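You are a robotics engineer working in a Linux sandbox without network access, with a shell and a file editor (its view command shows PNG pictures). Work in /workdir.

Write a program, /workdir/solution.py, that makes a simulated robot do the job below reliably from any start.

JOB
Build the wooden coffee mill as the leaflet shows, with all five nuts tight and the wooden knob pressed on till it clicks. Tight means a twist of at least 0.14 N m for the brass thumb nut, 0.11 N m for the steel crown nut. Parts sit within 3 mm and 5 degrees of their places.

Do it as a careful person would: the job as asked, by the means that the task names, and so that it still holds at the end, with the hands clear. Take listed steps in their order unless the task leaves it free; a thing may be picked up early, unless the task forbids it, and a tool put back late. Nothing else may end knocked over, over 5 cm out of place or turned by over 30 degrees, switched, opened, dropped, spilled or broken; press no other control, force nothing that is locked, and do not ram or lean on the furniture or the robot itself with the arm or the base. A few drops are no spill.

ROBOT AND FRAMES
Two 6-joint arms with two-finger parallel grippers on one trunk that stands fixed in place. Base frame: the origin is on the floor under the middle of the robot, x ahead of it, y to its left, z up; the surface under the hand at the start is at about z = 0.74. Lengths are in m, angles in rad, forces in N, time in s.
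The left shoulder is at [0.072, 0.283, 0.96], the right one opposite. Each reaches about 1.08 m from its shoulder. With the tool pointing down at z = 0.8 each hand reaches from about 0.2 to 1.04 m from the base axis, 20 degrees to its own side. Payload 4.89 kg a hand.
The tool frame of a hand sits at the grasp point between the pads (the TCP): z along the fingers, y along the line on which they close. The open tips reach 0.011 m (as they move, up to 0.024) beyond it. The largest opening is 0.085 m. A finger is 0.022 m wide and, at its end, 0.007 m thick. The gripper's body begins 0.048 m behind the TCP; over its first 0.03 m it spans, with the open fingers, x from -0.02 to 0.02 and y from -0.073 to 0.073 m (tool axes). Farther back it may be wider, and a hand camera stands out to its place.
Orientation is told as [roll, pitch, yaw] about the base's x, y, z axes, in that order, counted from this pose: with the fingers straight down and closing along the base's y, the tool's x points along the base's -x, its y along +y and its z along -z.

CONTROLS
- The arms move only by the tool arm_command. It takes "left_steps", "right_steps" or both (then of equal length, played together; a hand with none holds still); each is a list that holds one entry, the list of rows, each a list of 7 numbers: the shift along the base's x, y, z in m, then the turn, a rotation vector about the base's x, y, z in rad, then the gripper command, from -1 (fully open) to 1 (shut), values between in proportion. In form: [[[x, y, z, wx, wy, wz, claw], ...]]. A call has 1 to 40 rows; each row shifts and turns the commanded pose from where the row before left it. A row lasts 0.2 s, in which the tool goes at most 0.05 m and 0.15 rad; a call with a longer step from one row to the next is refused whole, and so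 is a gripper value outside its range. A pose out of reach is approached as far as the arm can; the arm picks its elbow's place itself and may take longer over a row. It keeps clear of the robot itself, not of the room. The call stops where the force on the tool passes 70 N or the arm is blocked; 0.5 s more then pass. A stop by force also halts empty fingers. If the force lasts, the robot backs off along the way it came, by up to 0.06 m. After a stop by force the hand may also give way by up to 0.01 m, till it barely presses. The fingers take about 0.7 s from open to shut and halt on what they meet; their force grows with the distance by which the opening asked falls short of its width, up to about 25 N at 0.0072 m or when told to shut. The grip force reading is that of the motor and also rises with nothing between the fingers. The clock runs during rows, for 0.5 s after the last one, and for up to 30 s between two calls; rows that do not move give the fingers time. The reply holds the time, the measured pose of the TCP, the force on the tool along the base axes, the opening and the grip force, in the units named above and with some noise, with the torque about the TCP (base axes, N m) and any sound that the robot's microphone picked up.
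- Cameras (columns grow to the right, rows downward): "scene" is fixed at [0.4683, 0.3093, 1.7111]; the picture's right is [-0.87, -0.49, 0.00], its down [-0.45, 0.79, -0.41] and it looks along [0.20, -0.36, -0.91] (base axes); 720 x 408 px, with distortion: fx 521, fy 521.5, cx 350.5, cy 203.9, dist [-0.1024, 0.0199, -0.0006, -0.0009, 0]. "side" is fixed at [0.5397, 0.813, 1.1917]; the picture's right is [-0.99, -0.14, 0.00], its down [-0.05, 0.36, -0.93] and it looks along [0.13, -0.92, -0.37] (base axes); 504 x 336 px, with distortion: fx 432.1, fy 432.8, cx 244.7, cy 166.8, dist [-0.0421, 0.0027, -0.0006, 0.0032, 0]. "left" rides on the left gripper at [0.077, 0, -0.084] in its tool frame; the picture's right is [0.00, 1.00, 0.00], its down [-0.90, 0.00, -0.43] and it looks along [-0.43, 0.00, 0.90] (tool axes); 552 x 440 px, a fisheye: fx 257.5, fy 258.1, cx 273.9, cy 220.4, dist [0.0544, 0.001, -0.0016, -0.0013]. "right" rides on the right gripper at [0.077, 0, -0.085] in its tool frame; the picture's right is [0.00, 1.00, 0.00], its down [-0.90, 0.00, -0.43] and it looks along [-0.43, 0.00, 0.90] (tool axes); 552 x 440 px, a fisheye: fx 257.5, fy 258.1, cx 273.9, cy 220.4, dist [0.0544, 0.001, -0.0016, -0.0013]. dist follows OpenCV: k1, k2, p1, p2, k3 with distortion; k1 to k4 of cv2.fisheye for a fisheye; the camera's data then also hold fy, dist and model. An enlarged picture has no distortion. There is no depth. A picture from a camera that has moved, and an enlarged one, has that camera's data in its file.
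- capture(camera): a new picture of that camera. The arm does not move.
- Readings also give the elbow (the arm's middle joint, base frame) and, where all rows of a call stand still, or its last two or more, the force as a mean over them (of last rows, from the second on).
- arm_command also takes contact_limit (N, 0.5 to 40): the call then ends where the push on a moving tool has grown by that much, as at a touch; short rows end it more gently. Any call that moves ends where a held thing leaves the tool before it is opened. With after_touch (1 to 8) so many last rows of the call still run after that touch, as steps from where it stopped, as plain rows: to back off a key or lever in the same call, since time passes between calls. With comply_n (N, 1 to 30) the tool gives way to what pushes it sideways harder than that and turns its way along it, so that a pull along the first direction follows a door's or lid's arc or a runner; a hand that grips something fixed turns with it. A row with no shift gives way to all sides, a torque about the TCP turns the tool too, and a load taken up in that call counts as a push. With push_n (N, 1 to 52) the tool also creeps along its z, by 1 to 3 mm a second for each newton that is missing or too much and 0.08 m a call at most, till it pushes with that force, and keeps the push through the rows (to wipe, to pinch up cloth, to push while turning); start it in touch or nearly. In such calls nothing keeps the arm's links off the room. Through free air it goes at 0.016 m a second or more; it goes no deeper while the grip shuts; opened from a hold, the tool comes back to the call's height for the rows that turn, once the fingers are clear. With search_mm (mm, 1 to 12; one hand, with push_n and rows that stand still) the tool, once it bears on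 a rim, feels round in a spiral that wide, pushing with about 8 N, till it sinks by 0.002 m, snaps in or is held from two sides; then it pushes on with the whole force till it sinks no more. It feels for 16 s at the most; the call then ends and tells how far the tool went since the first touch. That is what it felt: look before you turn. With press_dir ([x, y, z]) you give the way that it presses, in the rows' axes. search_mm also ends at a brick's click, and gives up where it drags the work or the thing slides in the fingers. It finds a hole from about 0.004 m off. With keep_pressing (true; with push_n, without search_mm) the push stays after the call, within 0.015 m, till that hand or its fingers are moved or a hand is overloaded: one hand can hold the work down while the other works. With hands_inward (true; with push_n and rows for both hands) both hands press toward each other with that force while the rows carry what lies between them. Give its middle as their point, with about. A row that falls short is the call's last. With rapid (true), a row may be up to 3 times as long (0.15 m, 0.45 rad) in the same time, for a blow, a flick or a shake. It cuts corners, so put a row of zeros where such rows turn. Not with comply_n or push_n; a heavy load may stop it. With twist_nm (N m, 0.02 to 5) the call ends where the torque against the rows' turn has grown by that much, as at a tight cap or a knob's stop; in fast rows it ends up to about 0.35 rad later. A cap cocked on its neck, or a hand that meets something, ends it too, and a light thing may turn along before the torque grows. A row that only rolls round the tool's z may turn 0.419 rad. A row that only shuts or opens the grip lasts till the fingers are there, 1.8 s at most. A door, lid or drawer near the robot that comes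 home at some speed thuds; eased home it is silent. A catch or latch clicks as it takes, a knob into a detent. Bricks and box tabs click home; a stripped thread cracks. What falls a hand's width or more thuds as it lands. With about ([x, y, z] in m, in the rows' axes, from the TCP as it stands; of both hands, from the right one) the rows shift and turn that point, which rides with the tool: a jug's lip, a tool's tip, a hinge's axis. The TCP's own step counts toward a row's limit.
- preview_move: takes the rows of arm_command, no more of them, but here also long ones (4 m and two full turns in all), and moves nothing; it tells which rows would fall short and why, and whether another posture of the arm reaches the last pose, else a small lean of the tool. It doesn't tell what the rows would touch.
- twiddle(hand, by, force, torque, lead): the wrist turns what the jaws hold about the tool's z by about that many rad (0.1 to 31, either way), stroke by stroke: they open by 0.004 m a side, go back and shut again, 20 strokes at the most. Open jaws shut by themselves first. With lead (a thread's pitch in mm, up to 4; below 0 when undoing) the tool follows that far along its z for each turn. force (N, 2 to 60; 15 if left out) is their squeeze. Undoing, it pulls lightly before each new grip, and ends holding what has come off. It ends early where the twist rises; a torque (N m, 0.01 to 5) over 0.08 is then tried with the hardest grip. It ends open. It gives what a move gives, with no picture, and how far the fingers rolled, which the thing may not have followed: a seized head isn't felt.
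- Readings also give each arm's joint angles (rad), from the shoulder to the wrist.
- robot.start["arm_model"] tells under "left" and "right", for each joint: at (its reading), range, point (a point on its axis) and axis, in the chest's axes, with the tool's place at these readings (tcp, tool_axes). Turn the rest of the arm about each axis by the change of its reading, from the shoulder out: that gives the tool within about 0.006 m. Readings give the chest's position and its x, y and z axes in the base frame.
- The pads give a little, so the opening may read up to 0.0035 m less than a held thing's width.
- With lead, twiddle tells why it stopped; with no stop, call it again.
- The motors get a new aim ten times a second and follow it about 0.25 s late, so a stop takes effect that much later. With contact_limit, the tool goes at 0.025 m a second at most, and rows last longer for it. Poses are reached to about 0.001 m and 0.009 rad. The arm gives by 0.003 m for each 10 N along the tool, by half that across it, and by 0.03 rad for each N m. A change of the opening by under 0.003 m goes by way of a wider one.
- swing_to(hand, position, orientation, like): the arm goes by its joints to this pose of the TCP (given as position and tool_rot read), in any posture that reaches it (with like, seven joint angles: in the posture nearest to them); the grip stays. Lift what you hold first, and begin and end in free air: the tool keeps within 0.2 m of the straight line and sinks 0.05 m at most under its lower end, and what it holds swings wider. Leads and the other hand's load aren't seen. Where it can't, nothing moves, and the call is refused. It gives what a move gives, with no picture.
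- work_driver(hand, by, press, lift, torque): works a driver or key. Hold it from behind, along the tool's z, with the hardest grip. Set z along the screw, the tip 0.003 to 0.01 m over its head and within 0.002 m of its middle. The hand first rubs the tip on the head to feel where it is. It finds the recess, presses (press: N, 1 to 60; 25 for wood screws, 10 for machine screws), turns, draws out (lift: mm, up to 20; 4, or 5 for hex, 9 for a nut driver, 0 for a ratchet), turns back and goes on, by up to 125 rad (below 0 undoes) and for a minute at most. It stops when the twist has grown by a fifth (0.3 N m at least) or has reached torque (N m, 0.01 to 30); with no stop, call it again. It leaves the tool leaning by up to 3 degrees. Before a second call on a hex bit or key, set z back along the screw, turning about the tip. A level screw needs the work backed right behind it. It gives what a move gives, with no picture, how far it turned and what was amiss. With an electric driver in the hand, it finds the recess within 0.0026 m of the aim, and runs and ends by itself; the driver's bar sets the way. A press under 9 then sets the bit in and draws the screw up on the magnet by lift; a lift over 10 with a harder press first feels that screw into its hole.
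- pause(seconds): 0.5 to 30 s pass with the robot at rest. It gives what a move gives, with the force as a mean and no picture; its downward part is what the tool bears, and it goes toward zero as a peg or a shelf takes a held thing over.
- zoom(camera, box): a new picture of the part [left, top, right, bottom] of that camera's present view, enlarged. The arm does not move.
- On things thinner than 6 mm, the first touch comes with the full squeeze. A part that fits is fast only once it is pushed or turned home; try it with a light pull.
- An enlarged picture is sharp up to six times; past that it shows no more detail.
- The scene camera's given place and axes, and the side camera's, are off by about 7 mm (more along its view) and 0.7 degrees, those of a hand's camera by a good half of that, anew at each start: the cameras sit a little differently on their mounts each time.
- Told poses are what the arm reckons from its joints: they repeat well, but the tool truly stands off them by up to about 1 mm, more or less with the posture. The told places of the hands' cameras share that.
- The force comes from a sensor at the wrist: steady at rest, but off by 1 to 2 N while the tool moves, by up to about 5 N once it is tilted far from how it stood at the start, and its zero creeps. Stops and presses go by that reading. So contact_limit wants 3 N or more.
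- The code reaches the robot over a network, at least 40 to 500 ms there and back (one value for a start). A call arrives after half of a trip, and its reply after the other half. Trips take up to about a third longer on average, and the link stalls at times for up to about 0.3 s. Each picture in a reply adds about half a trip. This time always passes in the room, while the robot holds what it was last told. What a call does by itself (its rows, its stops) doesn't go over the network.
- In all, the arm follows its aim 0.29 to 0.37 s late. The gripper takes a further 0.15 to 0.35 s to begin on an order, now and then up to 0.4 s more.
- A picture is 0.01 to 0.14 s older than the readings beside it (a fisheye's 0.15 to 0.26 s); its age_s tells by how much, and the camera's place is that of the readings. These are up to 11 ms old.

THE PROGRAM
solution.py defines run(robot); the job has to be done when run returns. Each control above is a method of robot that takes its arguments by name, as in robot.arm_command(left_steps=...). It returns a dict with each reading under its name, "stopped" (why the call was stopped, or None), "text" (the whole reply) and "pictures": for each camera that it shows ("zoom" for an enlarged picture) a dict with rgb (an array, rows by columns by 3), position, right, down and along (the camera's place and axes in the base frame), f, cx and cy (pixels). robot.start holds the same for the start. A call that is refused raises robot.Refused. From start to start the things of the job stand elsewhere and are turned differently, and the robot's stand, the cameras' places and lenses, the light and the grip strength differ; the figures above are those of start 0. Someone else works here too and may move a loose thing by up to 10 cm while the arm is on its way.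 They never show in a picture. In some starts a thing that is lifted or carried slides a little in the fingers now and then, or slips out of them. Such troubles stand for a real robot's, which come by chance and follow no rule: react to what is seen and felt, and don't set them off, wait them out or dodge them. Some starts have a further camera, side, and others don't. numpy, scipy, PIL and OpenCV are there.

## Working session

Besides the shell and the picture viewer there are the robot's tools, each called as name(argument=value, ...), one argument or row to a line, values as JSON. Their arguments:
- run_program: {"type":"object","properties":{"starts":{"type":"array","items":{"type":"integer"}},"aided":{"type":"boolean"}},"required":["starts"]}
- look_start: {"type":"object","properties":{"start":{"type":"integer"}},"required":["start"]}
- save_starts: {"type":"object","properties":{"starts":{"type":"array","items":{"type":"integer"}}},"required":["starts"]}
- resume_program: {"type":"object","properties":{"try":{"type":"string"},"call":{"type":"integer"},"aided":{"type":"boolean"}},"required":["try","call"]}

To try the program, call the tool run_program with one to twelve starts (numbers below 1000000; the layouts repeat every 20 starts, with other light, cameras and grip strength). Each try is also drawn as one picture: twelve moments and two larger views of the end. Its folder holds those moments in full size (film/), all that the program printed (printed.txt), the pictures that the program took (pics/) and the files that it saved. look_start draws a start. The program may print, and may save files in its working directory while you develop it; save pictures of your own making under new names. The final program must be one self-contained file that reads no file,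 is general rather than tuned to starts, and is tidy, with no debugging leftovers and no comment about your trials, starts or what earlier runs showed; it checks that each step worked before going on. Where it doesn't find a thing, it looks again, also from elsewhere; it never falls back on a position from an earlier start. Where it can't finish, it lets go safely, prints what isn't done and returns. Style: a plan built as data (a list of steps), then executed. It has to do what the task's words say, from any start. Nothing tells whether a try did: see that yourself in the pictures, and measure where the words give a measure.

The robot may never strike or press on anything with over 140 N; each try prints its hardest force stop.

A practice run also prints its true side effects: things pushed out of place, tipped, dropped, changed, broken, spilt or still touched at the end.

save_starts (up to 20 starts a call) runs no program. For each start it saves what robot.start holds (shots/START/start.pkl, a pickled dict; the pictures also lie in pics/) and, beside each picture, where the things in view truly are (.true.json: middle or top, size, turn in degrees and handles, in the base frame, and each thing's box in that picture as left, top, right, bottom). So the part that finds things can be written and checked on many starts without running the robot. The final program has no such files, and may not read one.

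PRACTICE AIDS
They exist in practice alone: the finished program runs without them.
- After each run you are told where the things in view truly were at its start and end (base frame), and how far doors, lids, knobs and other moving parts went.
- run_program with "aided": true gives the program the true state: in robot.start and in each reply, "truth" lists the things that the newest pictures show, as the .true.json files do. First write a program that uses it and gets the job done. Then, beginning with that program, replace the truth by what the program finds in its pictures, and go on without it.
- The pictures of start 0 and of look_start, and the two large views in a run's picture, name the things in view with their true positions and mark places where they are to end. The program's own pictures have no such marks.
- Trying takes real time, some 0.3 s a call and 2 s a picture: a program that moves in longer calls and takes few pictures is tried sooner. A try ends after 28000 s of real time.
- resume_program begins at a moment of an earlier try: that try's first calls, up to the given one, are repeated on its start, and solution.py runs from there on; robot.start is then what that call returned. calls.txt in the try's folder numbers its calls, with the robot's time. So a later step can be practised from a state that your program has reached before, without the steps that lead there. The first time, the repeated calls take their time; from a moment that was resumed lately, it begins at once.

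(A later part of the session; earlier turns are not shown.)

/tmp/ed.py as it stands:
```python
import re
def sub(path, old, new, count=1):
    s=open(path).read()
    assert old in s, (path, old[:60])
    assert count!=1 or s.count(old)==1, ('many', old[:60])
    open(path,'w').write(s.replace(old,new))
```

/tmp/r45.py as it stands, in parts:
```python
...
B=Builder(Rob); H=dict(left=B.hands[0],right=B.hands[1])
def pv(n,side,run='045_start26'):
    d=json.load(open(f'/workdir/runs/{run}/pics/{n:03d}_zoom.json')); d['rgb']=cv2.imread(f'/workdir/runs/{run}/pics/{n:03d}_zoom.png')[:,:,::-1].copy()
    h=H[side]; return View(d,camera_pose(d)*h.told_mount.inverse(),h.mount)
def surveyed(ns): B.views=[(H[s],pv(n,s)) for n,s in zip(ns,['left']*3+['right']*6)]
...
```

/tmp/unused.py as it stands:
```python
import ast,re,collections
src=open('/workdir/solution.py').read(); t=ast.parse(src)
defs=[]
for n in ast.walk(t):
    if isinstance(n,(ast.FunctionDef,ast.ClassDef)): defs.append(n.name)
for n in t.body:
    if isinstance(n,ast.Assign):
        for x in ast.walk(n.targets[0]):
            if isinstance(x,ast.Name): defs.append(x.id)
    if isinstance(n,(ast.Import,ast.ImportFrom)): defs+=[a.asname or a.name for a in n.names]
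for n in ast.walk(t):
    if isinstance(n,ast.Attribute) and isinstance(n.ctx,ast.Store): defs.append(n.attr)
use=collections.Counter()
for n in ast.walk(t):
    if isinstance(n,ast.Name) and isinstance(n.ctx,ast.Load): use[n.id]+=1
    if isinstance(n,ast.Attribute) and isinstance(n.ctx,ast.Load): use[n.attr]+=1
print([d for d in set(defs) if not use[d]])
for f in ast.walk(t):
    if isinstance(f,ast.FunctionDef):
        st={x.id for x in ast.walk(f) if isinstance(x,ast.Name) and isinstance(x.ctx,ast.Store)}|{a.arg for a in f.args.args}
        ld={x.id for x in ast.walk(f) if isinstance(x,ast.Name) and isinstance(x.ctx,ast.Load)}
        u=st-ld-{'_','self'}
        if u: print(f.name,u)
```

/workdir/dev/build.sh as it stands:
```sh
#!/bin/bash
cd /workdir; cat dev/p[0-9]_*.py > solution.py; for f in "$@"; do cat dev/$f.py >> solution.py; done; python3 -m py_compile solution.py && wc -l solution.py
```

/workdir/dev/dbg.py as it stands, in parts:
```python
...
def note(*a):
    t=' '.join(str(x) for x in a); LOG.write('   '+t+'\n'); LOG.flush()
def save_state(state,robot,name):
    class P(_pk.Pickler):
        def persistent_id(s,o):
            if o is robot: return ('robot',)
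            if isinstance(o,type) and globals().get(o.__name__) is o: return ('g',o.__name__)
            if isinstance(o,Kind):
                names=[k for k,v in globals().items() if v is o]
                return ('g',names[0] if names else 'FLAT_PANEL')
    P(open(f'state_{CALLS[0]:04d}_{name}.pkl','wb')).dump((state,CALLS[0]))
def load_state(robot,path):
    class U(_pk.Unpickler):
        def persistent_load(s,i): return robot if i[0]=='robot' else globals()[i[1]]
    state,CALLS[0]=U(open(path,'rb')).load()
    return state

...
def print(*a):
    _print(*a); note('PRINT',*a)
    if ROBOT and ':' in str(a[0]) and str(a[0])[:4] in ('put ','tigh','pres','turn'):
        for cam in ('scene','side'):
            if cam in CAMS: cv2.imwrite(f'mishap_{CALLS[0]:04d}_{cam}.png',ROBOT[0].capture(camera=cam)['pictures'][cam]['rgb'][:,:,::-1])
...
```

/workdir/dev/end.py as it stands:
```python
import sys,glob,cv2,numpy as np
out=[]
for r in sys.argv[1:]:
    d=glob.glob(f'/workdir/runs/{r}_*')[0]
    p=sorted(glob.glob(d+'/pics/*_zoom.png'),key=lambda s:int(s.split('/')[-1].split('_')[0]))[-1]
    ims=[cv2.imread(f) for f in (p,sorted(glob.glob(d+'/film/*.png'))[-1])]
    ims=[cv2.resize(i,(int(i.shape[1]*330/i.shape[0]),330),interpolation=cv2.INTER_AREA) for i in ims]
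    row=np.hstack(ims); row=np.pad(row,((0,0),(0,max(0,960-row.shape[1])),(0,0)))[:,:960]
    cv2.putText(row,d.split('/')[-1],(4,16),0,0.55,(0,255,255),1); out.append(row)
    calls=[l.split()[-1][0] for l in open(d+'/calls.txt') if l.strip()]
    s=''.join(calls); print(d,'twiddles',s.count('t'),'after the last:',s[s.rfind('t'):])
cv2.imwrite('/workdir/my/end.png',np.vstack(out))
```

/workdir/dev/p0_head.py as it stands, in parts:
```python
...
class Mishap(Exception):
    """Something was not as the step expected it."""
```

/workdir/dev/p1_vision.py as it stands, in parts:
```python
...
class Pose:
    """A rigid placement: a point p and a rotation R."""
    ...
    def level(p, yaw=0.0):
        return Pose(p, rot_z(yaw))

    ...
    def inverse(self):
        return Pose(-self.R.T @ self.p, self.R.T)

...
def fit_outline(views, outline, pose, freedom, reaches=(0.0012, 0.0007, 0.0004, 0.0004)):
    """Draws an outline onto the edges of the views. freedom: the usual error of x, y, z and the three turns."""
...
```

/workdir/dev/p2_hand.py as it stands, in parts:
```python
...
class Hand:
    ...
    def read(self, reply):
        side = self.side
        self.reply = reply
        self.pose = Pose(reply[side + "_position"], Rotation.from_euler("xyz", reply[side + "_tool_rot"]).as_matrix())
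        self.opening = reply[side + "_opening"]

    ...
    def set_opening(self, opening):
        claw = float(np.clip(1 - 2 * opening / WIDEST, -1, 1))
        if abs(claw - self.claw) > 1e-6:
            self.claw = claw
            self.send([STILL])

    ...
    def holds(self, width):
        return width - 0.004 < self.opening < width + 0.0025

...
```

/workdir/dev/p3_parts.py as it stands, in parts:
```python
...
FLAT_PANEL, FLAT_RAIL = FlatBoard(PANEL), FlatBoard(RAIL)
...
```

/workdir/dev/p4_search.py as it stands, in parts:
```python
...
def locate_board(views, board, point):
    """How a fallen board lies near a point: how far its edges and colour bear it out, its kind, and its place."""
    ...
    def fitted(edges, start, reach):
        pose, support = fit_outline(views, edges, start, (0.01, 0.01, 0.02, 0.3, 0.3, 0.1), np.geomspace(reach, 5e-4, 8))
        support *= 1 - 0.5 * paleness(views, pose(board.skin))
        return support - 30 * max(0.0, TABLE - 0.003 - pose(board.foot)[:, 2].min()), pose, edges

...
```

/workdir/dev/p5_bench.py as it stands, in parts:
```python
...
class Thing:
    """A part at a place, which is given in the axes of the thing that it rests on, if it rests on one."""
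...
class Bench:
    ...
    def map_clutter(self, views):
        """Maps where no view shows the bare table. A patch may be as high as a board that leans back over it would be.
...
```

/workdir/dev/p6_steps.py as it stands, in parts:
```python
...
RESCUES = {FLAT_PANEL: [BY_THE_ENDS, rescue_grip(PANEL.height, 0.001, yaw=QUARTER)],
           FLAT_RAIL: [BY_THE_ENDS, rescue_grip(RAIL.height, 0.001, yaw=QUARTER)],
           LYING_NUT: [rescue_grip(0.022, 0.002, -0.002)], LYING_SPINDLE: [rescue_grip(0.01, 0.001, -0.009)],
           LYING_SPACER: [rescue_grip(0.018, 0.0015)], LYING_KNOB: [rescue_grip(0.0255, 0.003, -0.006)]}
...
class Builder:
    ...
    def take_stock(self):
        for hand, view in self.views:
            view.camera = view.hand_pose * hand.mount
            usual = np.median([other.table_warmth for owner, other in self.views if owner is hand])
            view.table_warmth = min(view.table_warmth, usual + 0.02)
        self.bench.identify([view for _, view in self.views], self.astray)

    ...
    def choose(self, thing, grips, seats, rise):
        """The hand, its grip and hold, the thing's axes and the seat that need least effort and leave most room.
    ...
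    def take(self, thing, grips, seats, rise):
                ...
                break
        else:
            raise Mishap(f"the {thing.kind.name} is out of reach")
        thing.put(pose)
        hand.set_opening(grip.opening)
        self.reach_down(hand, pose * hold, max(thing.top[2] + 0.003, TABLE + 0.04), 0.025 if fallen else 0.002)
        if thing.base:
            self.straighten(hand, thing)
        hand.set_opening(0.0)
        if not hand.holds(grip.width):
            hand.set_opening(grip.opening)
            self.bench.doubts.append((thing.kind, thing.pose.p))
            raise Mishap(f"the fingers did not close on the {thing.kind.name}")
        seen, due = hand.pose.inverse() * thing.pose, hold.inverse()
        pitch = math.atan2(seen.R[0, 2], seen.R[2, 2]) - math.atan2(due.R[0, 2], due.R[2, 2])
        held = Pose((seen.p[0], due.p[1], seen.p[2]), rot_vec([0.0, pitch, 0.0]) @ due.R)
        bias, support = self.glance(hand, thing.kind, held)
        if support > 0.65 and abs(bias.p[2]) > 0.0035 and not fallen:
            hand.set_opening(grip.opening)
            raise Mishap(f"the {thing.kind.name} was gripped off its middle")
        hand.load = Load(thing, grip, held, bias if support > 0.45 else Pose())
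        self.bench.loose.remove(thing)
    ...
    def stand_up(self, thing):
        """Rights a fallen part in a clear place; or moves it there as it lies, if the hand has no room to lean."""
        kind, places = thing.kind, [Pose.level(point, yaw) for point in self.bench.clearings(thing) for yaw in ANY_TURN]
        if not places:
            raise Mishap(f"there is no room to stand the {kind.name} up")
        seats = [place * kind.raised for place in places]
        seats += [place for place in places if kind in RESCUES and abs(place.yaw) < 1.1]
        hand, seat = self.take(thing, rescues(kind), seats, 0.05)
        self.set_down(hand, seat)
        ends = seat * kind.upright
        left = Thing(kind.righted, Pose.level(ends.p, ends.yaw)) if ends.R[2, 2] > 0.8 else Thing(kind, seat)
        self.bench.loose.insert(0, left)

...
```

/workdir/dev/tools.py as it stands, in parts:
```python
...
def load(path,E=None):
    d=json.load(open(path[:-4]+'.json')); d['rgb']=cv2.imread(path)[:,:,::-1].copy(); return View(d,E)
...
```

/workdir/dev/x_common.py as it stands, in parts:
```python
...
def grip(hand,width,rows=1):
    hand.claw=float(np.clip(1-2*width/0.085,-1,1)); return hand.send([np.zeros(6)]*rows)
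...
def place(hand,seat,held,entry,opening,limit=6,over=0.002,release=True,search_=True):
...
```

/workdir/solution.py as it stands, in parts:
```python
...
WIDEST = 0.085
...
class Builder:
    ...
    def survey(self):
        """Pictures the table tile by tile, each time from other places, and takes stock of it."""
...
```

View /workdir/my/m.png

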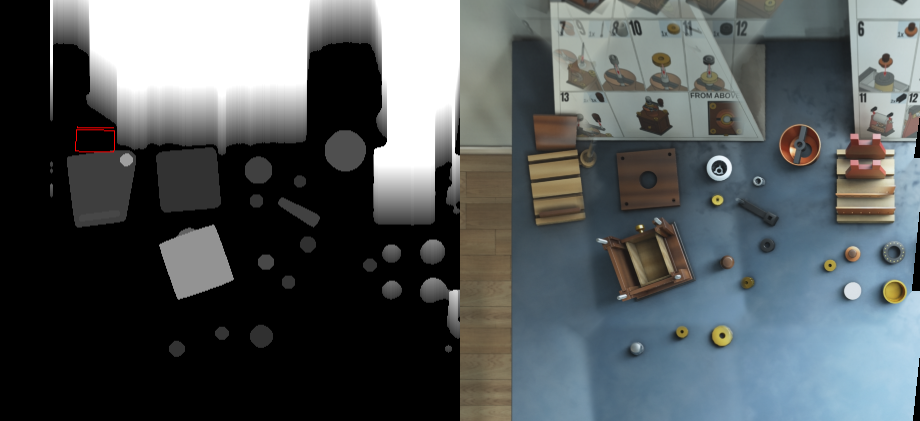

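```bash
cd /workdir; python3 - <<'E'
exec(open('/tmp/ed.py').read())
sub('dev/p6_steps.py','''        """Rights a fallen part in a clear place; or moves it there as it lies, if the hand has no room to lean."""
''','''        """Rights a fallen part in a clear place; or, failing that, lays it flat or moves it there as it lies."""
''')
sub('dev/p6_steps.py','''        seats += [place for place in places if kind in RESCUES and abs(place.yaw) < 1.1]
''','''        seats += [place * kind.middle.inverse() for place in places if kind.board and kind.righted is kind.part]
        seats += [place for place in places if kind in RESCUES and abs(place.yaw) < 1.1]
''')
sub('dev/p6_steps.py','''        ends = seat * kind.upright
        left = Thing(kind.righted, Pose.level(ends.p, ends.yaw)) if ends.R[2, 2] > 0.8 else Thing(kind, seat)
''','''        outcome, ends = kind.righted, seat * kind.upright
        if kind.board and ends.R[2, 2] < 0.8:
            outcome, ends = kind.board, seat * kind.middle
        left = Thing(outcome, Pose.level(ends.p, ends.yaw)) if ends.R[2, 2] > 0.8 else Thing(kind, seat)
''')
sub('dev/p6_steps.py','''        hand.set_opening(0.0)
        if not hand.holds(grip.width):
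            hand.set_opening(grip.opening)
            self.bench.doubts.append((thing.kind, thing.pose.p))
            raise Mishap(f"the fingers did not close on the {thing.kind.name}")
''','''        hand.set_opening(grip.width - 0.008 if fallen else 0.0)
        if not hand.holds(grip.width):
            hand.set_opening(grip.opening)
            self.bench.doubts.append((thing.kind, thing.pose.p))
            raise Mishap(f"the fingers did not close on the {thing.kind.name}")
        hand.set_opening(0.0)
''')
sub('dev/p4_search.py','''        pose, support = fit_outline(views, edges, start, (0.01, 0.01, 0.02, 0.3, 0.3, 0.1), np.geomspace(reach, 5e-4, 8))
''','''        freedom = (0.01, 0.01, 0.02, 0.3, 0.3, 0.1)
        pose, support = fit_outline(views, edges, start, freedom, np.geomspace(reach, 0.0005, 8))
''')
E
cat > /tmp/r5.py <<'E'
exec(open('/tmp/r45.py').read())
src=open('/workdir/dev/dbg.py').read()
import pickle as _pk
CALLS=[138]
exec(src[src.index('def save_state'):src.index('def load_state')])
os.chdir('/tmp'); B.surveys=1; B.worker=H['left']
surveyed([170, 172, 174, 178, 180, 182, 184, 186, 188]); B.take_stock()
vs=[pv(207,'left'),pv(209,'left')]
views=B.views; B.views=[]
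save_state((B,8),Rob,'s45'); B.views=views
s,k,p=locate_board(vs,FLAT_PANEL,(vs[0].camera.p+vs[1].camera.p)/2)
t=Thing(k,p); B.bench.loose.insert(0,t); B.bench.map_clutter([v for _,v in B.views])
def take(thing,grips,seats,rise):
    t0=time.time(); hand,grip,hold,pose,seat=B.choose(thing,grips,seats,rise); print(hand.side,(pose*hold).p,(pose*hold).R[:,2],'seat',seat.p,(seat*hold).R[:,2],time.time()-t0); return hand,seat
B.take=take; B.set_down=lambda *a:None
B.stand_up(t); x=B.bench.loose[0]; print(type(x.kind).__name__,x.pose.p,x.pose.yaw)
E
python3 /tmp/r5.py; ls /tmp/state_0138*; cat dev/cfg_slip.py; python3 - <<'E'
import json,glob
for n in range(150,172):
    for f in glob.glob(f'/workdir/runs/045_start26/pics/{n:03d}_*.json'):
        d=json.load(open(f)); print(n,f.split('/')[-1],[round(v,3) for v in d['position']],d.get('time'))
E
```

```text
left [0.8395 0.2098 0.7696] [0. 0. 1.] seat [0.5066 0.196  0.7228] [ 0.7795 -0.0006  0.6264] 0.15017914772033691
FlatBoard [0.528 0.196 0.74 ] 3.141592653589793
/tmp/state_0138_s45.pkl
SLIPS={}
_move=Hand.move
def _move2(self,*poses,step=0.045):
    d=SLIPS.get(TAG[0])
    if d is not None and self.load and flat(poses[-1].p-self.aim.p)>d+0.01:
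        del SLIPS[TAG[0]]
        rows=self.rows_through(poses,step); way=np.cumsum(np.array(rows)[:,:2],0); n=int(np.argmax(np.hypot(*way.T)>d))
        c=float(np.clip(1-2*(self.load.grip.width+0.02)/WIDEST,-1,1))
        part=[[float(v) for v in r]+[1.0 if k<n-1 else c] for k,r in enumerate(rows[:n+2])]+[[0.0]*6+[c]]*3
        self.read(self.robot.arm_command(**{self.side+'_steps':[part]})); self.claw=c; self.aim=self.pose
        raise Mishap('STAGED drop')
    return _move(self,*poses,step=step)
Hand.move=_move2
152 152_zoom.json [0.739, 0.206, 0.994] None
154 154_zoom.json [0.792, 0.212, 1.026] None
161 161_zoom.json [0.787, 0.292, 0.906] None
170 170_zoom.json [0.354, 0.186, 1.161] None
```

```bash
cd /workdir; cp /tmp/state_0138_s45.pkl dev/s45.pkl; cat > dev/cfg_45.py <<'E'
def _before(b,first):
    for h in b.hands: h.aim=h.pose; h.claw=float(np.clip(1-2*h.opening/WIDEST,-1,1)); note(h.side,h.pose.p,h.opening)
    b.survey(); return first
CFG=dict(attempts=3,state='/workdir/dev/s45.pkl',before=_before,last=9)
E
dev/build.sh; awk 'length>120' solution.py; python3 /tmp/unused.py; cp solution.py bak4/final3.py; dev/build.sh dbg cfg_45
```

```text
1860 solution.py
['__len__', '__mul__', 'run', '__add__', '__call__']
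right_way_round {'view'}
2008 solution.py
```

resume_program(
  try="045_start26",
  call=138,
)

```text
start 26: the program ran to its end; ended at 476 s after 83 calls; force stops 0; side effects: none; picture: runs/047_start26/film.png
truly, at the start (base frame, m): mill frame middle [0.597, 0.007, 0.794], turned 110.0 degrees; grounds drawer middle [0.537, 0.186, 0.761], turned 115.0 degrees; mill wall panel middle [0.725, 0.206, 0.781], turned -83.0 degrees; mill wall panel middle [0.761, 0.211, 0.781], turned -83.0 degrees; mill wall panel middle [0.796, 0.215, 0.781], turned -83.0 degrees; mill front rail middle [0.689, 0.202, 0.759], turned -83.0 degrees; mill top plate middle [0.759, 0.021, 0.745], turned -85.0 degrees; steel ring burr middle [0.779, -0.117, 0.752], turned -100.0 degrees; burr spindle middle [0.801, 0.147, 0.806], turned -83.0 degrees; copper bean hopper middle [0.818, -0.29, 0.76], turned 167.0 degrees; steel spacer middle [0.757, -0.2, 0.746], turned -123.0 degrees; notched grind wheel middle [0.448, -0.125, 0.744], turned 121.0 degrees; black lock ring middle [0.629, -0.217, 0.744], turned -123.0 degrees; mill crank arm middle [0.696, -0.197, 0.753], turned 61.0 degrees; brass thumb nut middle [0.718, -0.114, 0.746], turned 75.0 degrees; brass thumb nut middle [0.556, -0.179, 0.746], turned -105.0 degrees
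truly, at the end (base frame, m): mill frame middle [0.597, 0.007, 0.794], turned 110.0 degrees; grounds drawer middle [0.61, 0.01, 0.775], turned 110.0 degrees; mill wall panel middle [0.582, 0.049, 0.789], turned 20.0 degrees; mill wall panel middle [0.555, -0.009, 0.789], turned -70.0 degrees; mill wall panel middle [0.612, -0.036, 0.789], turned -160.0 degrees; mill front rail middle [0.689, 0.202, 0.759], turned -83.0 degrees; mill top plate middle [0.759, 0.021, 0.745], turned -85.0 degrees; steel ring burr middle [0.779, -0.117, 0.752], turned -100.0 degrees; burr spindle middle [0.801, 0.147, 0.806], turned -83.0 degrees; copper bean hopper middle [0.818, -0.29, 0.76], turned 167.0 degrees; steel spacer middle [0.757, -0.2, 0.746], turned -123.0 degrees; notched grind wheel middle [0.448, -0.125, 0.744], turned 121.0 degrees; black lock ring middle [0.629, -0.217, 0.744], turned -123.0 degrees; mill crank arm middle [0.696, -0.197, 0.753], turned 61.0 degrees; brass thumb nut middle [0.718, -0.114, 0.746], turned 75.0 degrees; brass thumb nut middle [0.556, -0.179, 0.746], turned -105.0 degrees
panel:r-0.3
real 300 s, calls 221, sim 450.0 12:40:52
```

```bash
cd /workdir; ls runs | tail -3; grep -v "  err\|cand " runs/047_start26/log.txt | cut -c1-230 | grep -v "^#.*arm_command [a-z]*  p=.*g=0.[0-9] *$" | tail -70
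```

```text
044_start28
045_start26
047_start26
   left [0.4502 0.4603 1.08  ] 0.008
   right [ 0.4502 -0.4606  1.0798] 0.0851
   ===== 8 put the left wall in real 58 12:36:50
   locate rack v160 score 0.77 at [0.7425 0.2084] yaw -82.9 moved [0.5 0.4] -0.3
   board wall panel base True v164 likeness 0.93 from [0.796 0.215 0.746] -83 to [0.7881 0.2151 0.746 ] -83 Kind z 0.000 n [0. 0. 1.] 9s
   board wall panel* base False v168 likeness 1.41 from [0.838 0.21  0.756] 179 to [0.8438 0.21   0.74  ] 179 TiltedBoard z 0.027 n [0.78 0.   0.62] 18s
   choose wall panel* left w 0.0764 lean 0.00 crowd 9.5 rolls 0.08 -0.29 seat [0.547 0.227 0.723] [ 0.68 -0.39  0.62]
   locate wall panel* v170 score 0.31 at [0.8478 0.2106] yaw 178.8 moved [4.  0.6] 0.0
   choose wall panel* left w 0.0764 lean 0.00 crowd 9.5 rolls 0.08 -0.29 seat [0.547 0.227 0.723] [ 0.68 -0.39  0.62]
   preview every row is in reach
   preview every row is in reach
#175 s8 t=379.3 (2.0s) arm_command left {'contact_limit': 4} p=[0.844, 0.2102, 0.8151] r=[-0.005, -0.004, -0.021] F=[-0.2, 0.4, 0.1] T=[-0.07, -0.03, 0.01] w=0.0851 g=0.1  
#176 s8 t=381.7 (2.6s) arm_command left {'contact_limit': 4} p=[0.844, 0.2098, 0.7833] r=[-0.005, -0.004, -0.022] F=[0.0, 0.0, -0.1] T=[0.01, 0.0, 0.01] w=0.0851 g=0.0 STOP stopped in row 9 (left hand): touch 
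#178 s8 t=385.1 (2.7s) arm_command left  p=[0.8439, 0.2096, 0.7853] r=[-0.006, -0.004, -0.021] F=[-0.36, -0.41, 0.55] T=[0.02, -0.01, 0.0] w=0.0768 g=31.7  
#179 s8 t=386.1 (1.5s) arm_command left  p=[0.8439, 0.2096, 0.7853] r=[-0.006, -0.004, -0.021] F=[-0.38, -0.1, 0.12] T=[0.03, -0.07, 0.0] w=0.0768 g=31.5  
   track v180 0.50 [ 0.  -5.9  0.5]
#181 s8 t=388.1 (3.0s) arm_command left  p=[0.8438, 0.2095, 0.8101] r=[-0.006, -0.004, -0.021] F=[-0.2, 0.4, -1.1] T=[-0.07, -0.03, 0.0] w=0.0768 g=31.2  
#182 s8 t=392.8 (8.0s) arm_command left  p=[0.5756, 0.2111, 0.7996] r=[0.004, 0.895, -0.522] F=[0.3, 1.2, -0.2] T=[-0.02, -0.01, 0.18] w=0.0768 g=31.3  
#183 s8 t=394.0 (2.6s) arm_command left  p=[0.5757, 0.2111, 0.7848] r=[0.004, 0.895, -0.522] F=[0.5, 0.8, 0.3] T=[-0.02, -0.02, 0.14] w=0.0768 g=31.2  
#184 s8 t=395.6 (2.2s) arm_command left  p=[0.5762, 0.2101, 0.7846] r=[0.004, 0.895, -0.522] F=[0.2, 1.3, 0.1] T=[-0.05, -0.03, 0.18] w=0.0768 g=31.2  
#185 s8 t=399.5 (5.8s) arm_command left {'contact_limit': 4} p=[0.5765, 0.21, 0.7576] r=[0.002, 0.895, -0.524] F=[0.0, 1.1, 1.5] T=[-0.09, 0.0, 0.15] w=0.0768 g=31.5 STOP stopped in row 17 (left hand): touch 
   choose wall panel* left w 0.0764 lean 0.00 crowd 0.0 rolls -0.39 -0.39 seat [0.566 0.216 0.74 ] [0. 0. 1.]
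   locate wall panel* v189 score 0.60 at [0.5626 0.2177] yaw 149.9 moved [-3.4  1.7] -0.1
   choose wall panel* left w 0.0764 lean 0.00 crowd 0.0 rolls -0.39 -0.39 seat [0.563 0.218 0.74 ] [0. 0. 1.]
   preview every row is in reach
#192 s8 t=411.5 (2.9s) arm_command left {'contact_limit': 4} p=[0.562, 0.2176, 0.7558] r=[0.0, 0.0, -0.525] F=[0.2, 0.5, 0.5] T=[-0.07, 0.02, 0.01] w=0.0851 g=0.0  
#193 s8 t=413.8 (2.7s) arm_command left  p=[0.5621, 0.2176, 0.7561] r=[0.002, 0.0, -0.525] F=[-0.25, 0.4, 1.5] T=[-0.01, 0.05, 0.01] w=0.0768 g=31.4  
#194 s8 t=414.7 (2.3s) arm_command left  p=[0.5621, 0.2176, 0.7561] r=[0.002, 0.0, -0.525] F=[-0.23, 0.38, 2.55] T=[-0.01, 0.03, 0.01] w=0.0768 g=31.2  
   track v195 0.89 [-0.3 -0.6 -0.9]
#196 s8 t=416.7 (3.3s) arm_command left  p=[0.5626, 0.218, 0.7804] r=[0.002, 0.0, -0.525] F=[-0.5, -0.3, -0.8] T=[0.03, -0.06, 0.01] w=0.0768 g=31.3  
#197 s8 t=420.9 (6.4s) arm_command left  p=[0.6677, 0.0063, 1.0538] r=[0.0, 0.002, -0.501] F=[-0.5, 0.3, -0.7] T=[-0.05, -0.05, 0.01] w=0.0768 g=31.0  
#198 s8 t=424.5 (5.7s) arm_command left  p=[0.668, 0.007, 1.0539] r=[-0.374, -1.569, -0.125] F=[2.1, 4.5, 0.4] T=[-0.07, -0.02, -0.94] w=0.0768 g=31.0  
   choose wall panel right w 0.006 lean 0.00 crowd 0.0 rolls 0.65 -0.10 seat [ 0.609 -0.038  0.754] [0. 0. 1.]
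   locate wall panel v200 score 0.77 at [ 0.6821 -0.0003] yaw -118.9 moved [ 2.7 -1. ] -0.3
   choose wall panel right w 0.006 lean 0.00 crowd 0.0 rolls 0.65 -0.10 seat [ 0.609 -0.038  0.754] [0. 0. 1.]
#203 s8 t=439.5 (2.6s) arm_command right {'contact_limit': 4} p=[0.6822, -0.0003, 1.0952] r=[0.0, -0.002, 1.068] F=[0.0, -0.5, 0.3] T=[0.07, 0.01, 0.02] w=0.0203 g=0.0  
#204 s8 t=441.1 (2.1s) arm_command right  p=[0.6817, 0.0001, 1.0951] r=[0.004, -0.002, 1.068] F=[-1.2, 0.7, 0.17] T=[0.03, 0.05, 0.01] w=0.0061 g=30.6  
   track v205 0.88 [-0.1 -0.4 -1.1]
#210 s8 t=451.8 (2.6s) arm_command right  p=[0.6822, 0.0001, 1.1202] r=[0.0, -0.001, 1.068] F=[-0.1, 0.3, -0.6] T=[-0.05, -0.01, 0.0] w=0.0061 g=30.7  
#211 s8 t=455.4 (5.7s) arm_command right  p=[0.6247, 0.0139, 0.9407] r=[0.0, -0.004, 0.305] F=[0.5, 0.1, 0.6] T=[-0.03, 0.08, 0.02] w=0.0061 g=30.5  
   locate posts v212 score 0.40 at [0.5973 0.0058] yaw 19.7 moved [1.8 1.3] 2.4
   track v213 0.89 [-0. -1. -2.]
#214 s8 t=458.0 (3.5s) arm_command right  p=[0.6127, -0.0363, 0.9112] r=[0.002, -0.004, 0.344] F=[0.0, 0.5, 0.5] T=[-0.08, 0.0, 0.03] w=0.0061 g=30.2  
#215 s8 t=459.2 (1.8s) arm_command right  p=[0.6127, -0.0361, 0.9015] r=[0.002, -0.004, 0.344] F=[0.4, -0.8, 0.3] T=[0.13, 0.06, 0.02] w=0.0061 g=30.1  
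#216 s8 t=460.8 (2.3s) arm_command right  p=[0.6122, -0.0361, 0.9021] r=[0.002, -0.004, 0.349] F=[0.6, 0.3, -0.3] T=[-0.04, 0.08, 0.0] w=0.0061 g=30.5  
#217 s8 t=462.4 (3.5s) arm_command right  p=[0.6128, -0.037, 0.9013] r=[0.002, -0.004, 0.342] F=[0.2, 0.5, -0.2] T=[-0.08, 0.03, 0.01] w=0.0061 g=30.7  
#218 s8 t=463.9 (2.5s) arm_command right  p=[0.6128, -0.0368, 0.9012] r=[0.002, -0.003, 0.347] F=[0.6, 0.0, 0.0] T=[0.0, 0.09, 0.0] w=0.0061 g=30.3  
#219 s8 t=472.3 (16.0s) arm_command right {'contact_limit': 4} p=[0.6131, -0.036, 0.829] r=[0.002, -0.003, 0.347] F=[0.9, 0.6, 0.8] T=[-0.07, 0.06, 0.01] w=0.0061 g=30.2 STOP stopped in row 39 (right hand): touch 
   LOWER wall panel True off [ 0.5  0.7 -0.3]
   PRINT panel:r-0.3
   PRINT real 300 s, calls 221, sim 450.0 12:40:52
```

View /workdir/runs/047_start26/film.png

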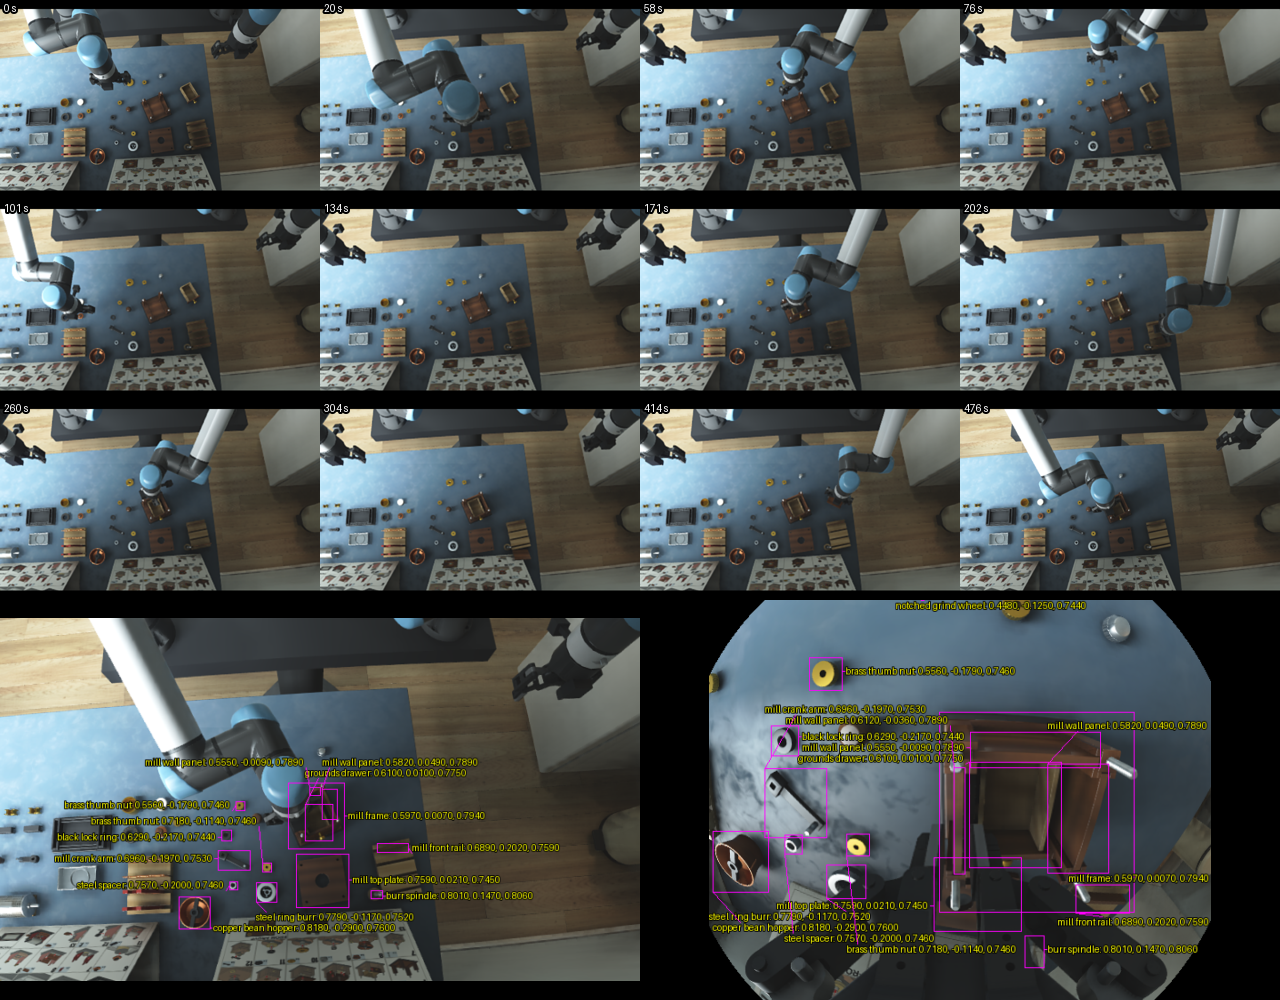

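```bash
cd /workdir; dev/build.sh; awk 'length>120' solution.py; cmp solution.py bak4/final3.py; timeout 200 python3 dev/mock.py 7 | tail -3
```

```text
1860 solution.py
7 t=1285 calls=485 pics=145 rrrlrrrrrrrlrrrrrrr [('r', 0.0, 0.0, np.float64(1.4), np.float64(0.1), 'drawer'), ('r', 0.12, 0.6, np.float64(2.0), np.float64(0.0), 'wall panel'), ('r', 0.3, 0.8, np.float64(2.0), np.float64(0.2), 'wall panel'), ('l', 0.12, 0.5, np.float64(0.3), np.float64(0.1), 'wall panel'), ('r', 0.0, 0.5, np.float64(1.7), np.float64(0.2), 'front rail'), ('r', 0.2, 0.5, np.float64(0.2), np.float64(0.0), 'thumb nut')] ['the spindle in look off 0.00 h 0.22', 'thumb nut 3 on its stud look off 0.00 h 0.23']
```

run_program(
  starts=[40],
)

```text
start 40: the program ran to its end; ended at 1472 s after 683 calls; force stops 0; side effects: none; picture: runs/048_start40/film.png
truly, at the start (base frame, m): mill frame middle [0.719, 0.01, 0.794], turned 91.0 degrees; grounds drawer middle [0.573, 0.11, 0.761], turned -150.0 degrees; mill wall panel middle [0.833, 0.175, 0.781], turned -91.0 degrees; mill wall panel middle [0.869, 0.174, 0.781], turned -91.0 degrees; mill wall panel middle [0.905, 0.173, 0.781], turned -91.0 degrees; mill front rail middle [0.797, 0.175, 0.759], turned -91.0 degrees; mill top plate middle [0.858, 0.005, 0.745], turned -90.0 degrees; steel ring burr middle [0.737, -0.299, 0.752], turned 25.0 degrees; burr spindle middle [0.9, 0.105, 0.806], turned -91.0 degrees; copper bean hopper middle [0.859, -0.211, 0.76], turned 66.0 degrees; steel spacer middle [0.592, -0.219, 0.746], turned 93.0 degrees; notched grind wheel middle [0.767, -0.105, 0.744], turned -13.0 degrees; black lock ring middle [0.565, -0.088, 0.744], turned -153.0 degrees; mill crank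 arm middle [0.496, -0.172, 0.753], turned 32.0 degrees; brass thumb nut middle [0.647, -0.241, 0.746], turned 93.0 degrees; brass thumb nut middle [0.85, -0.101, 0.746], turned 143.0 degrees
truly, at the end (base frame, m): mill frame middle [0.716, 0.013, 0.794], turned 92.0 degrees; grounds drawer middle [0.729, 0.013, 0.775], turned 93.0 degrees; mill wall panel middle [0.714, 0.058, 0.789], turned 3.0 degrees; mill wall panel middle [0.671, 0.011, 0.789], turned -88.0 degrees; mill wall panel middle [0.718, -0.033, 0.789], turned 3.0 degrees; mill front rail middle [0.761, 0.015, 0.811], turned -88.0 degrees; mill top plate middle [0.717, 0.012, 0.829], turned -178.0 degrees; steel ring burr middle [0.717, 0.013, 0.83], turned 26.0 degrees; burr spindle middle [0.717, 0.013, 0.871], turned 94.0 degrees; copper bean hopper middle [0.717, 0.013, 0.854], turned 92.0 degrees; steel spacer middle [0.717, 0.013, 0.88], turned 109.0 degrees; notched grind wheel middle [0.717, 0.013, 0.89], turned -71.0 degrees; black lock ring middle [0.717, 0.013, 0.898], turned -151.0 degrees; mill crank arm middle [0.714, 0.044, 0.914], turned 94.0 degrees; brass thumb nut middle [0.764, -0.032, 0.84], turned 94.0 degrees; brass thumb nut middle [0.76, 0.06, 0.84], turned 141.0 degrees
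The coffee mill is built.
```

```bash
cd /workdir; cat runs/048_start40/printed.txt; python3 dev/end.py 048
```

```text
The coffee mill is built.
/workdir/runs/048_start40 twiddles 5 after the last: taaaaaaaaazaaaazaazzzaaaaaaaaazzzaaaaaaaaaaaaazzza
```

View /workdir/my/end.png

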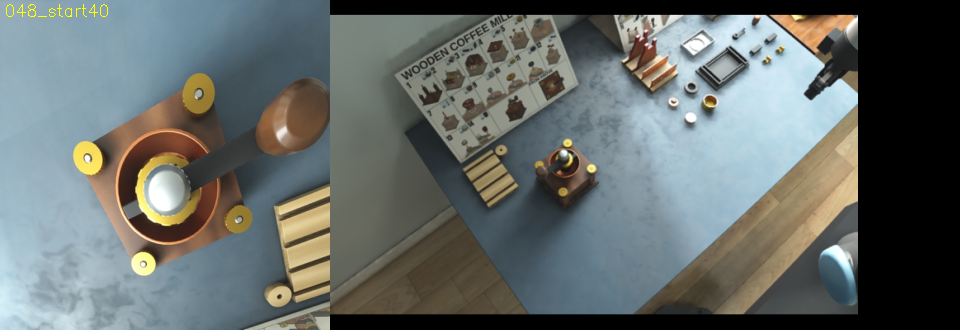

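run_program(
  starts=[49],
)

```text
start 49: the program ran to its end; ended at 559 s after 273 calls; force stops 0; side effects: none; picture: runs/049_start49/film.png
truly, at the start (base frame, m): mill frame middle [0.607, 0.106, 0.794], turned -83.0 degrees; grounds drawer middle [0.424, 0.155, 0.761], turned 15.0 degrees; mill wall panel middle [0.626, 0.31, 0.781], turned -88.0 degrees; mill wall panel middle [0.662, 0.312, 0.781], turned -88.0 degrees; mill wall panel middle [0.698, 0.313, 0.781], turned -88.0 degrees; mill front rail middle [0.59, 0.309, 0.759], turned -88.0 degrees; mill top plate middle [0.76, 0.128, 0.745], turned -88.0 degrees; steel ring burr middle [0.691, -0.147, 0.752], turned -173.0 degrees; burr spindle middle [0.696, 0.245, 0.806], turned -88.0 degrees; copper bean hopper middle [0.873, -0.177, 0.76], turned 164.0 degrees; steel spacer middle [0.533, -0.181, 0.746], turned -57.0 degrees; notched grind wheel middle [0.757, 0.008, 0.744], turned 92.0 degrees; black lock ring middle [0.766, -0.124, 0.744], turned 43.0 degrees; mill crank arm middle [0.671, -0.027, 0.753], turned 92.0 degrees; brass thumb nut middle [0.373, 0.024, 0.746], turned 149.0 degrees; brass thumb nut middle [0.659, -0.207, 0.746], turned 44.0 degrees
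truly, at the end (base frame, m): mill frame middle [0.607, 0.106, 0.794], turned -83.0 degrees; grounds drawer middle [0.435, 0.217, 0.761], turned 14.0 degrees; mill wall panel middle [0.626, 0.31, 0.781], turned -88.0 degrees; mill wall panel middle [0.662, 0.312, 0.781], turned -88.0 degrees; mill wall panel middle [0.698, 0.313, 0.781], turned -88.0 degrees; mill front rail middle [0.59, 0.309, 0.759], turned -88.0 degrees; mill top plate middle [0.76, 0.128, 0.745], turned -88.0 degrees; steel ring burr middle [0.691, -0.147, 0.752], turned -173.0 degrees; burr spindle middle [0.696, 0.245, 0.806], turned -88.0 degrees; copper bean hopper middle [0.873, -0.177, 0.76], turned 164.0 degrees; steel spacer middle [0.533, -0.181, 0.746], turned -57.0 degrees; notched grind wheel middle [0.757, 0.008, 0.744], turned 92.0 degrees; black lock ring middle [0.766, -0.124, 0.744], turned 43.0 degrees; mill crank arm middle [0.671, -0.027, 0.753], turned 92.0 degrees; brass thumb nut middle [0.373, 0.024, 0.746], turned 149.0 degrees; brass thumb nut middle [0.659, -0.207, 0.746], turned 44.0 degrees
calibrate the left camera: the pictures of the nut do not agree
calibrate the left camera: the pictures of the nut do not agree
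calibrate the left camera: the pictures of the nut do not agree
calibrate the left camera: the pictures of the nut do not agree
calibrate the left camera: the pictures of the nut do not agree
calibrate the left camera: the nut is not where it was seen
calibrate the left camera: the pictures of the nut do not agree
Not done: calibrate the left camera; calibrate the right camera; find the parts; find the frame's front; put the drawer in; put the right wall in; put the back wall in; put the left wall in; put the front rail in; put the top plate on; put thumb nut 1 on its stud; tighten thumb nut 1; put thumb nut 3 on its stud; tighten thumb nut 3; put thumb nut 2 on its stud; tighten thumb nut 2; put thumb nut 4 on its stud; tighten thumb nut 4; put the ring burr in; put the spindle in; put the hopper on; put the spacer on; put the grind wheel on; put the lock ring on; put the crank on; put the crown nut on; tighten the crown nut; press the knob on; turn the crank to the side; stand clear
```

```bash
cd /workdir; ls runs/049_start49/pics | grep png | tr '\n' ' '; ls shots | tr '\n' ' '; head -45 runs/049_start49/calls.txt | tr '\n' ';'
```

```text
000_left.png 000_right.png 000_scene.png 000_side.png 004_zoom.png 006_zoom.png 009_zoom.png 013_zoom.png 015_zoom.png 017_zoom.png 020_zoom.png 023_zoom.png 025_zoom.png 030_zoom.png 032_zoom.png 035_zoom.png 037_zoom.png 040_zoom.png 042_zoom.png 045_zoom.png 047_zoom.png 050_zoom.png 055_zoom.png 058_zoom.png 060_zoom.png 064_zoom.png 067_zoom.png 069_zoom.png 071_zoom.png 074_zoom.png 076_zoom.png 080_zoom.png 083_zoom.png 085_zoom.png 087_zoom.png 090_zoom.png 092_zoom.png 094_zoom.png 096_zoom.png 099_zoom.png 104_zoom.png 106_zoom.png 108_zoom.png 112_zoom.png 114_zoom.png 116_zoom.png 119_zoom.png 121_zoom.png 123_zoom.png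 127_zoom.png 129_zoom.png 132_zoom.png 134_zoom.png 136_zoom.png 138_zoom.png 140_zoom.png 143_zoom.png 145_zoom.png 150_zoom.png 152_zoom.png 154_zoom.png 158_zoom.png 160_zoom.png 162_zoom.png 164_zoom.png 166_zoom.png 168_zoom.png 172_zoom.png 174_zoom.png 176_zoom.png 179_zoom.png 181_zoom.png 183_zoom.png 185_zoom.png 187_zoom.png 189_zoom.png 194_zoom.png 196_zoom.png 198_zoom.png 201_zoom.png 203_zoom.png 206_zoom.png 208_zoom.png 210_zoom.png 212_zoom.png 216_zoom.png 218_zoom.png 220_zoom.png 222_zoom.png 224_zoom.png 226_zoom.png 229_zoom.png 231_zoom.png 233_zoom.png 237_zoom.png 240_zoom.png 242_zoom.png 245_zoom.png 247_zoom.png 249_zoom.png 251_zoom.png 253_zoom.png 256_zoom.png 259_zoom.png 262_zoom.png 264_zoom.png 266_zoom.png 268_zoom.png 272_zoom.png 274_zoom.png 276_zoom.png 280_zoom.png 282_zoom.png 284_zoom.png 286_zoom.png 288_zoom.png 290_zoom.png 294_zoom.png 296_zoom.png 298_zoom.png 300_zoom.png 302_zoom.png 304_zoom.png 306_zoom.png 308_zoom.png 311_zoom.png 0 1 10 11 12 13 14 15 16 17 18 19 2 26 3 4 5 6 7 8 9 1 3.1 s arm_command;2 5.7 s arm_command;3 5.8 s zoom;4 8.3 s arm_command;5 8.4 s zoom;6 10.7 s arm_command;7 10.8 s zoom;8 14.5 s arm_command;9 18.1 s arm_command;10 18.2 s zoom;11 20.6 s arm_command;12 20.8 s zoom;13 23.1 s arm_command;14 23.2 s zoom;15 25.9 s arm_command;16 26.1 s zoom;17 28.3 s arm_command;18 28.5 s zoom;19 30.9 s arm_command;20 31.1 s zoom;21 47.9 s arm_command;22 53.5 s arm_command;23 53.6 s zoom;24 57.7 s arm_command;25 57.9 s zoom;26 59.8 s arm_command;27 59.9 s zoom;28 63.2 s arm_command;29 63.3 s zoom;30 65.0 s arm_command;31 65.1 s zoom;32 66.8 s arm_command;33 66.9 s zoom;34 70.2 s arm_command;35 70.3 s zoom;36 72.2 s arm_command;37 72.3 s zoom;38 76.4 s arm_command;39 76.6 s zoom;40 78.5 s arm_command;41 85.6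 s arm_command;42 88.6 s arm_command;43 88.8 s zoom;44 91.2 s arm_command;45 91.3 s zoom;
```

save_starts(
  starts=[49],
)

```text
shots/49: start.pkl, pics/000_scene.true.json, pics/000_right.true.json, pics/000_left.true.json, pics/000_side.true.json
```

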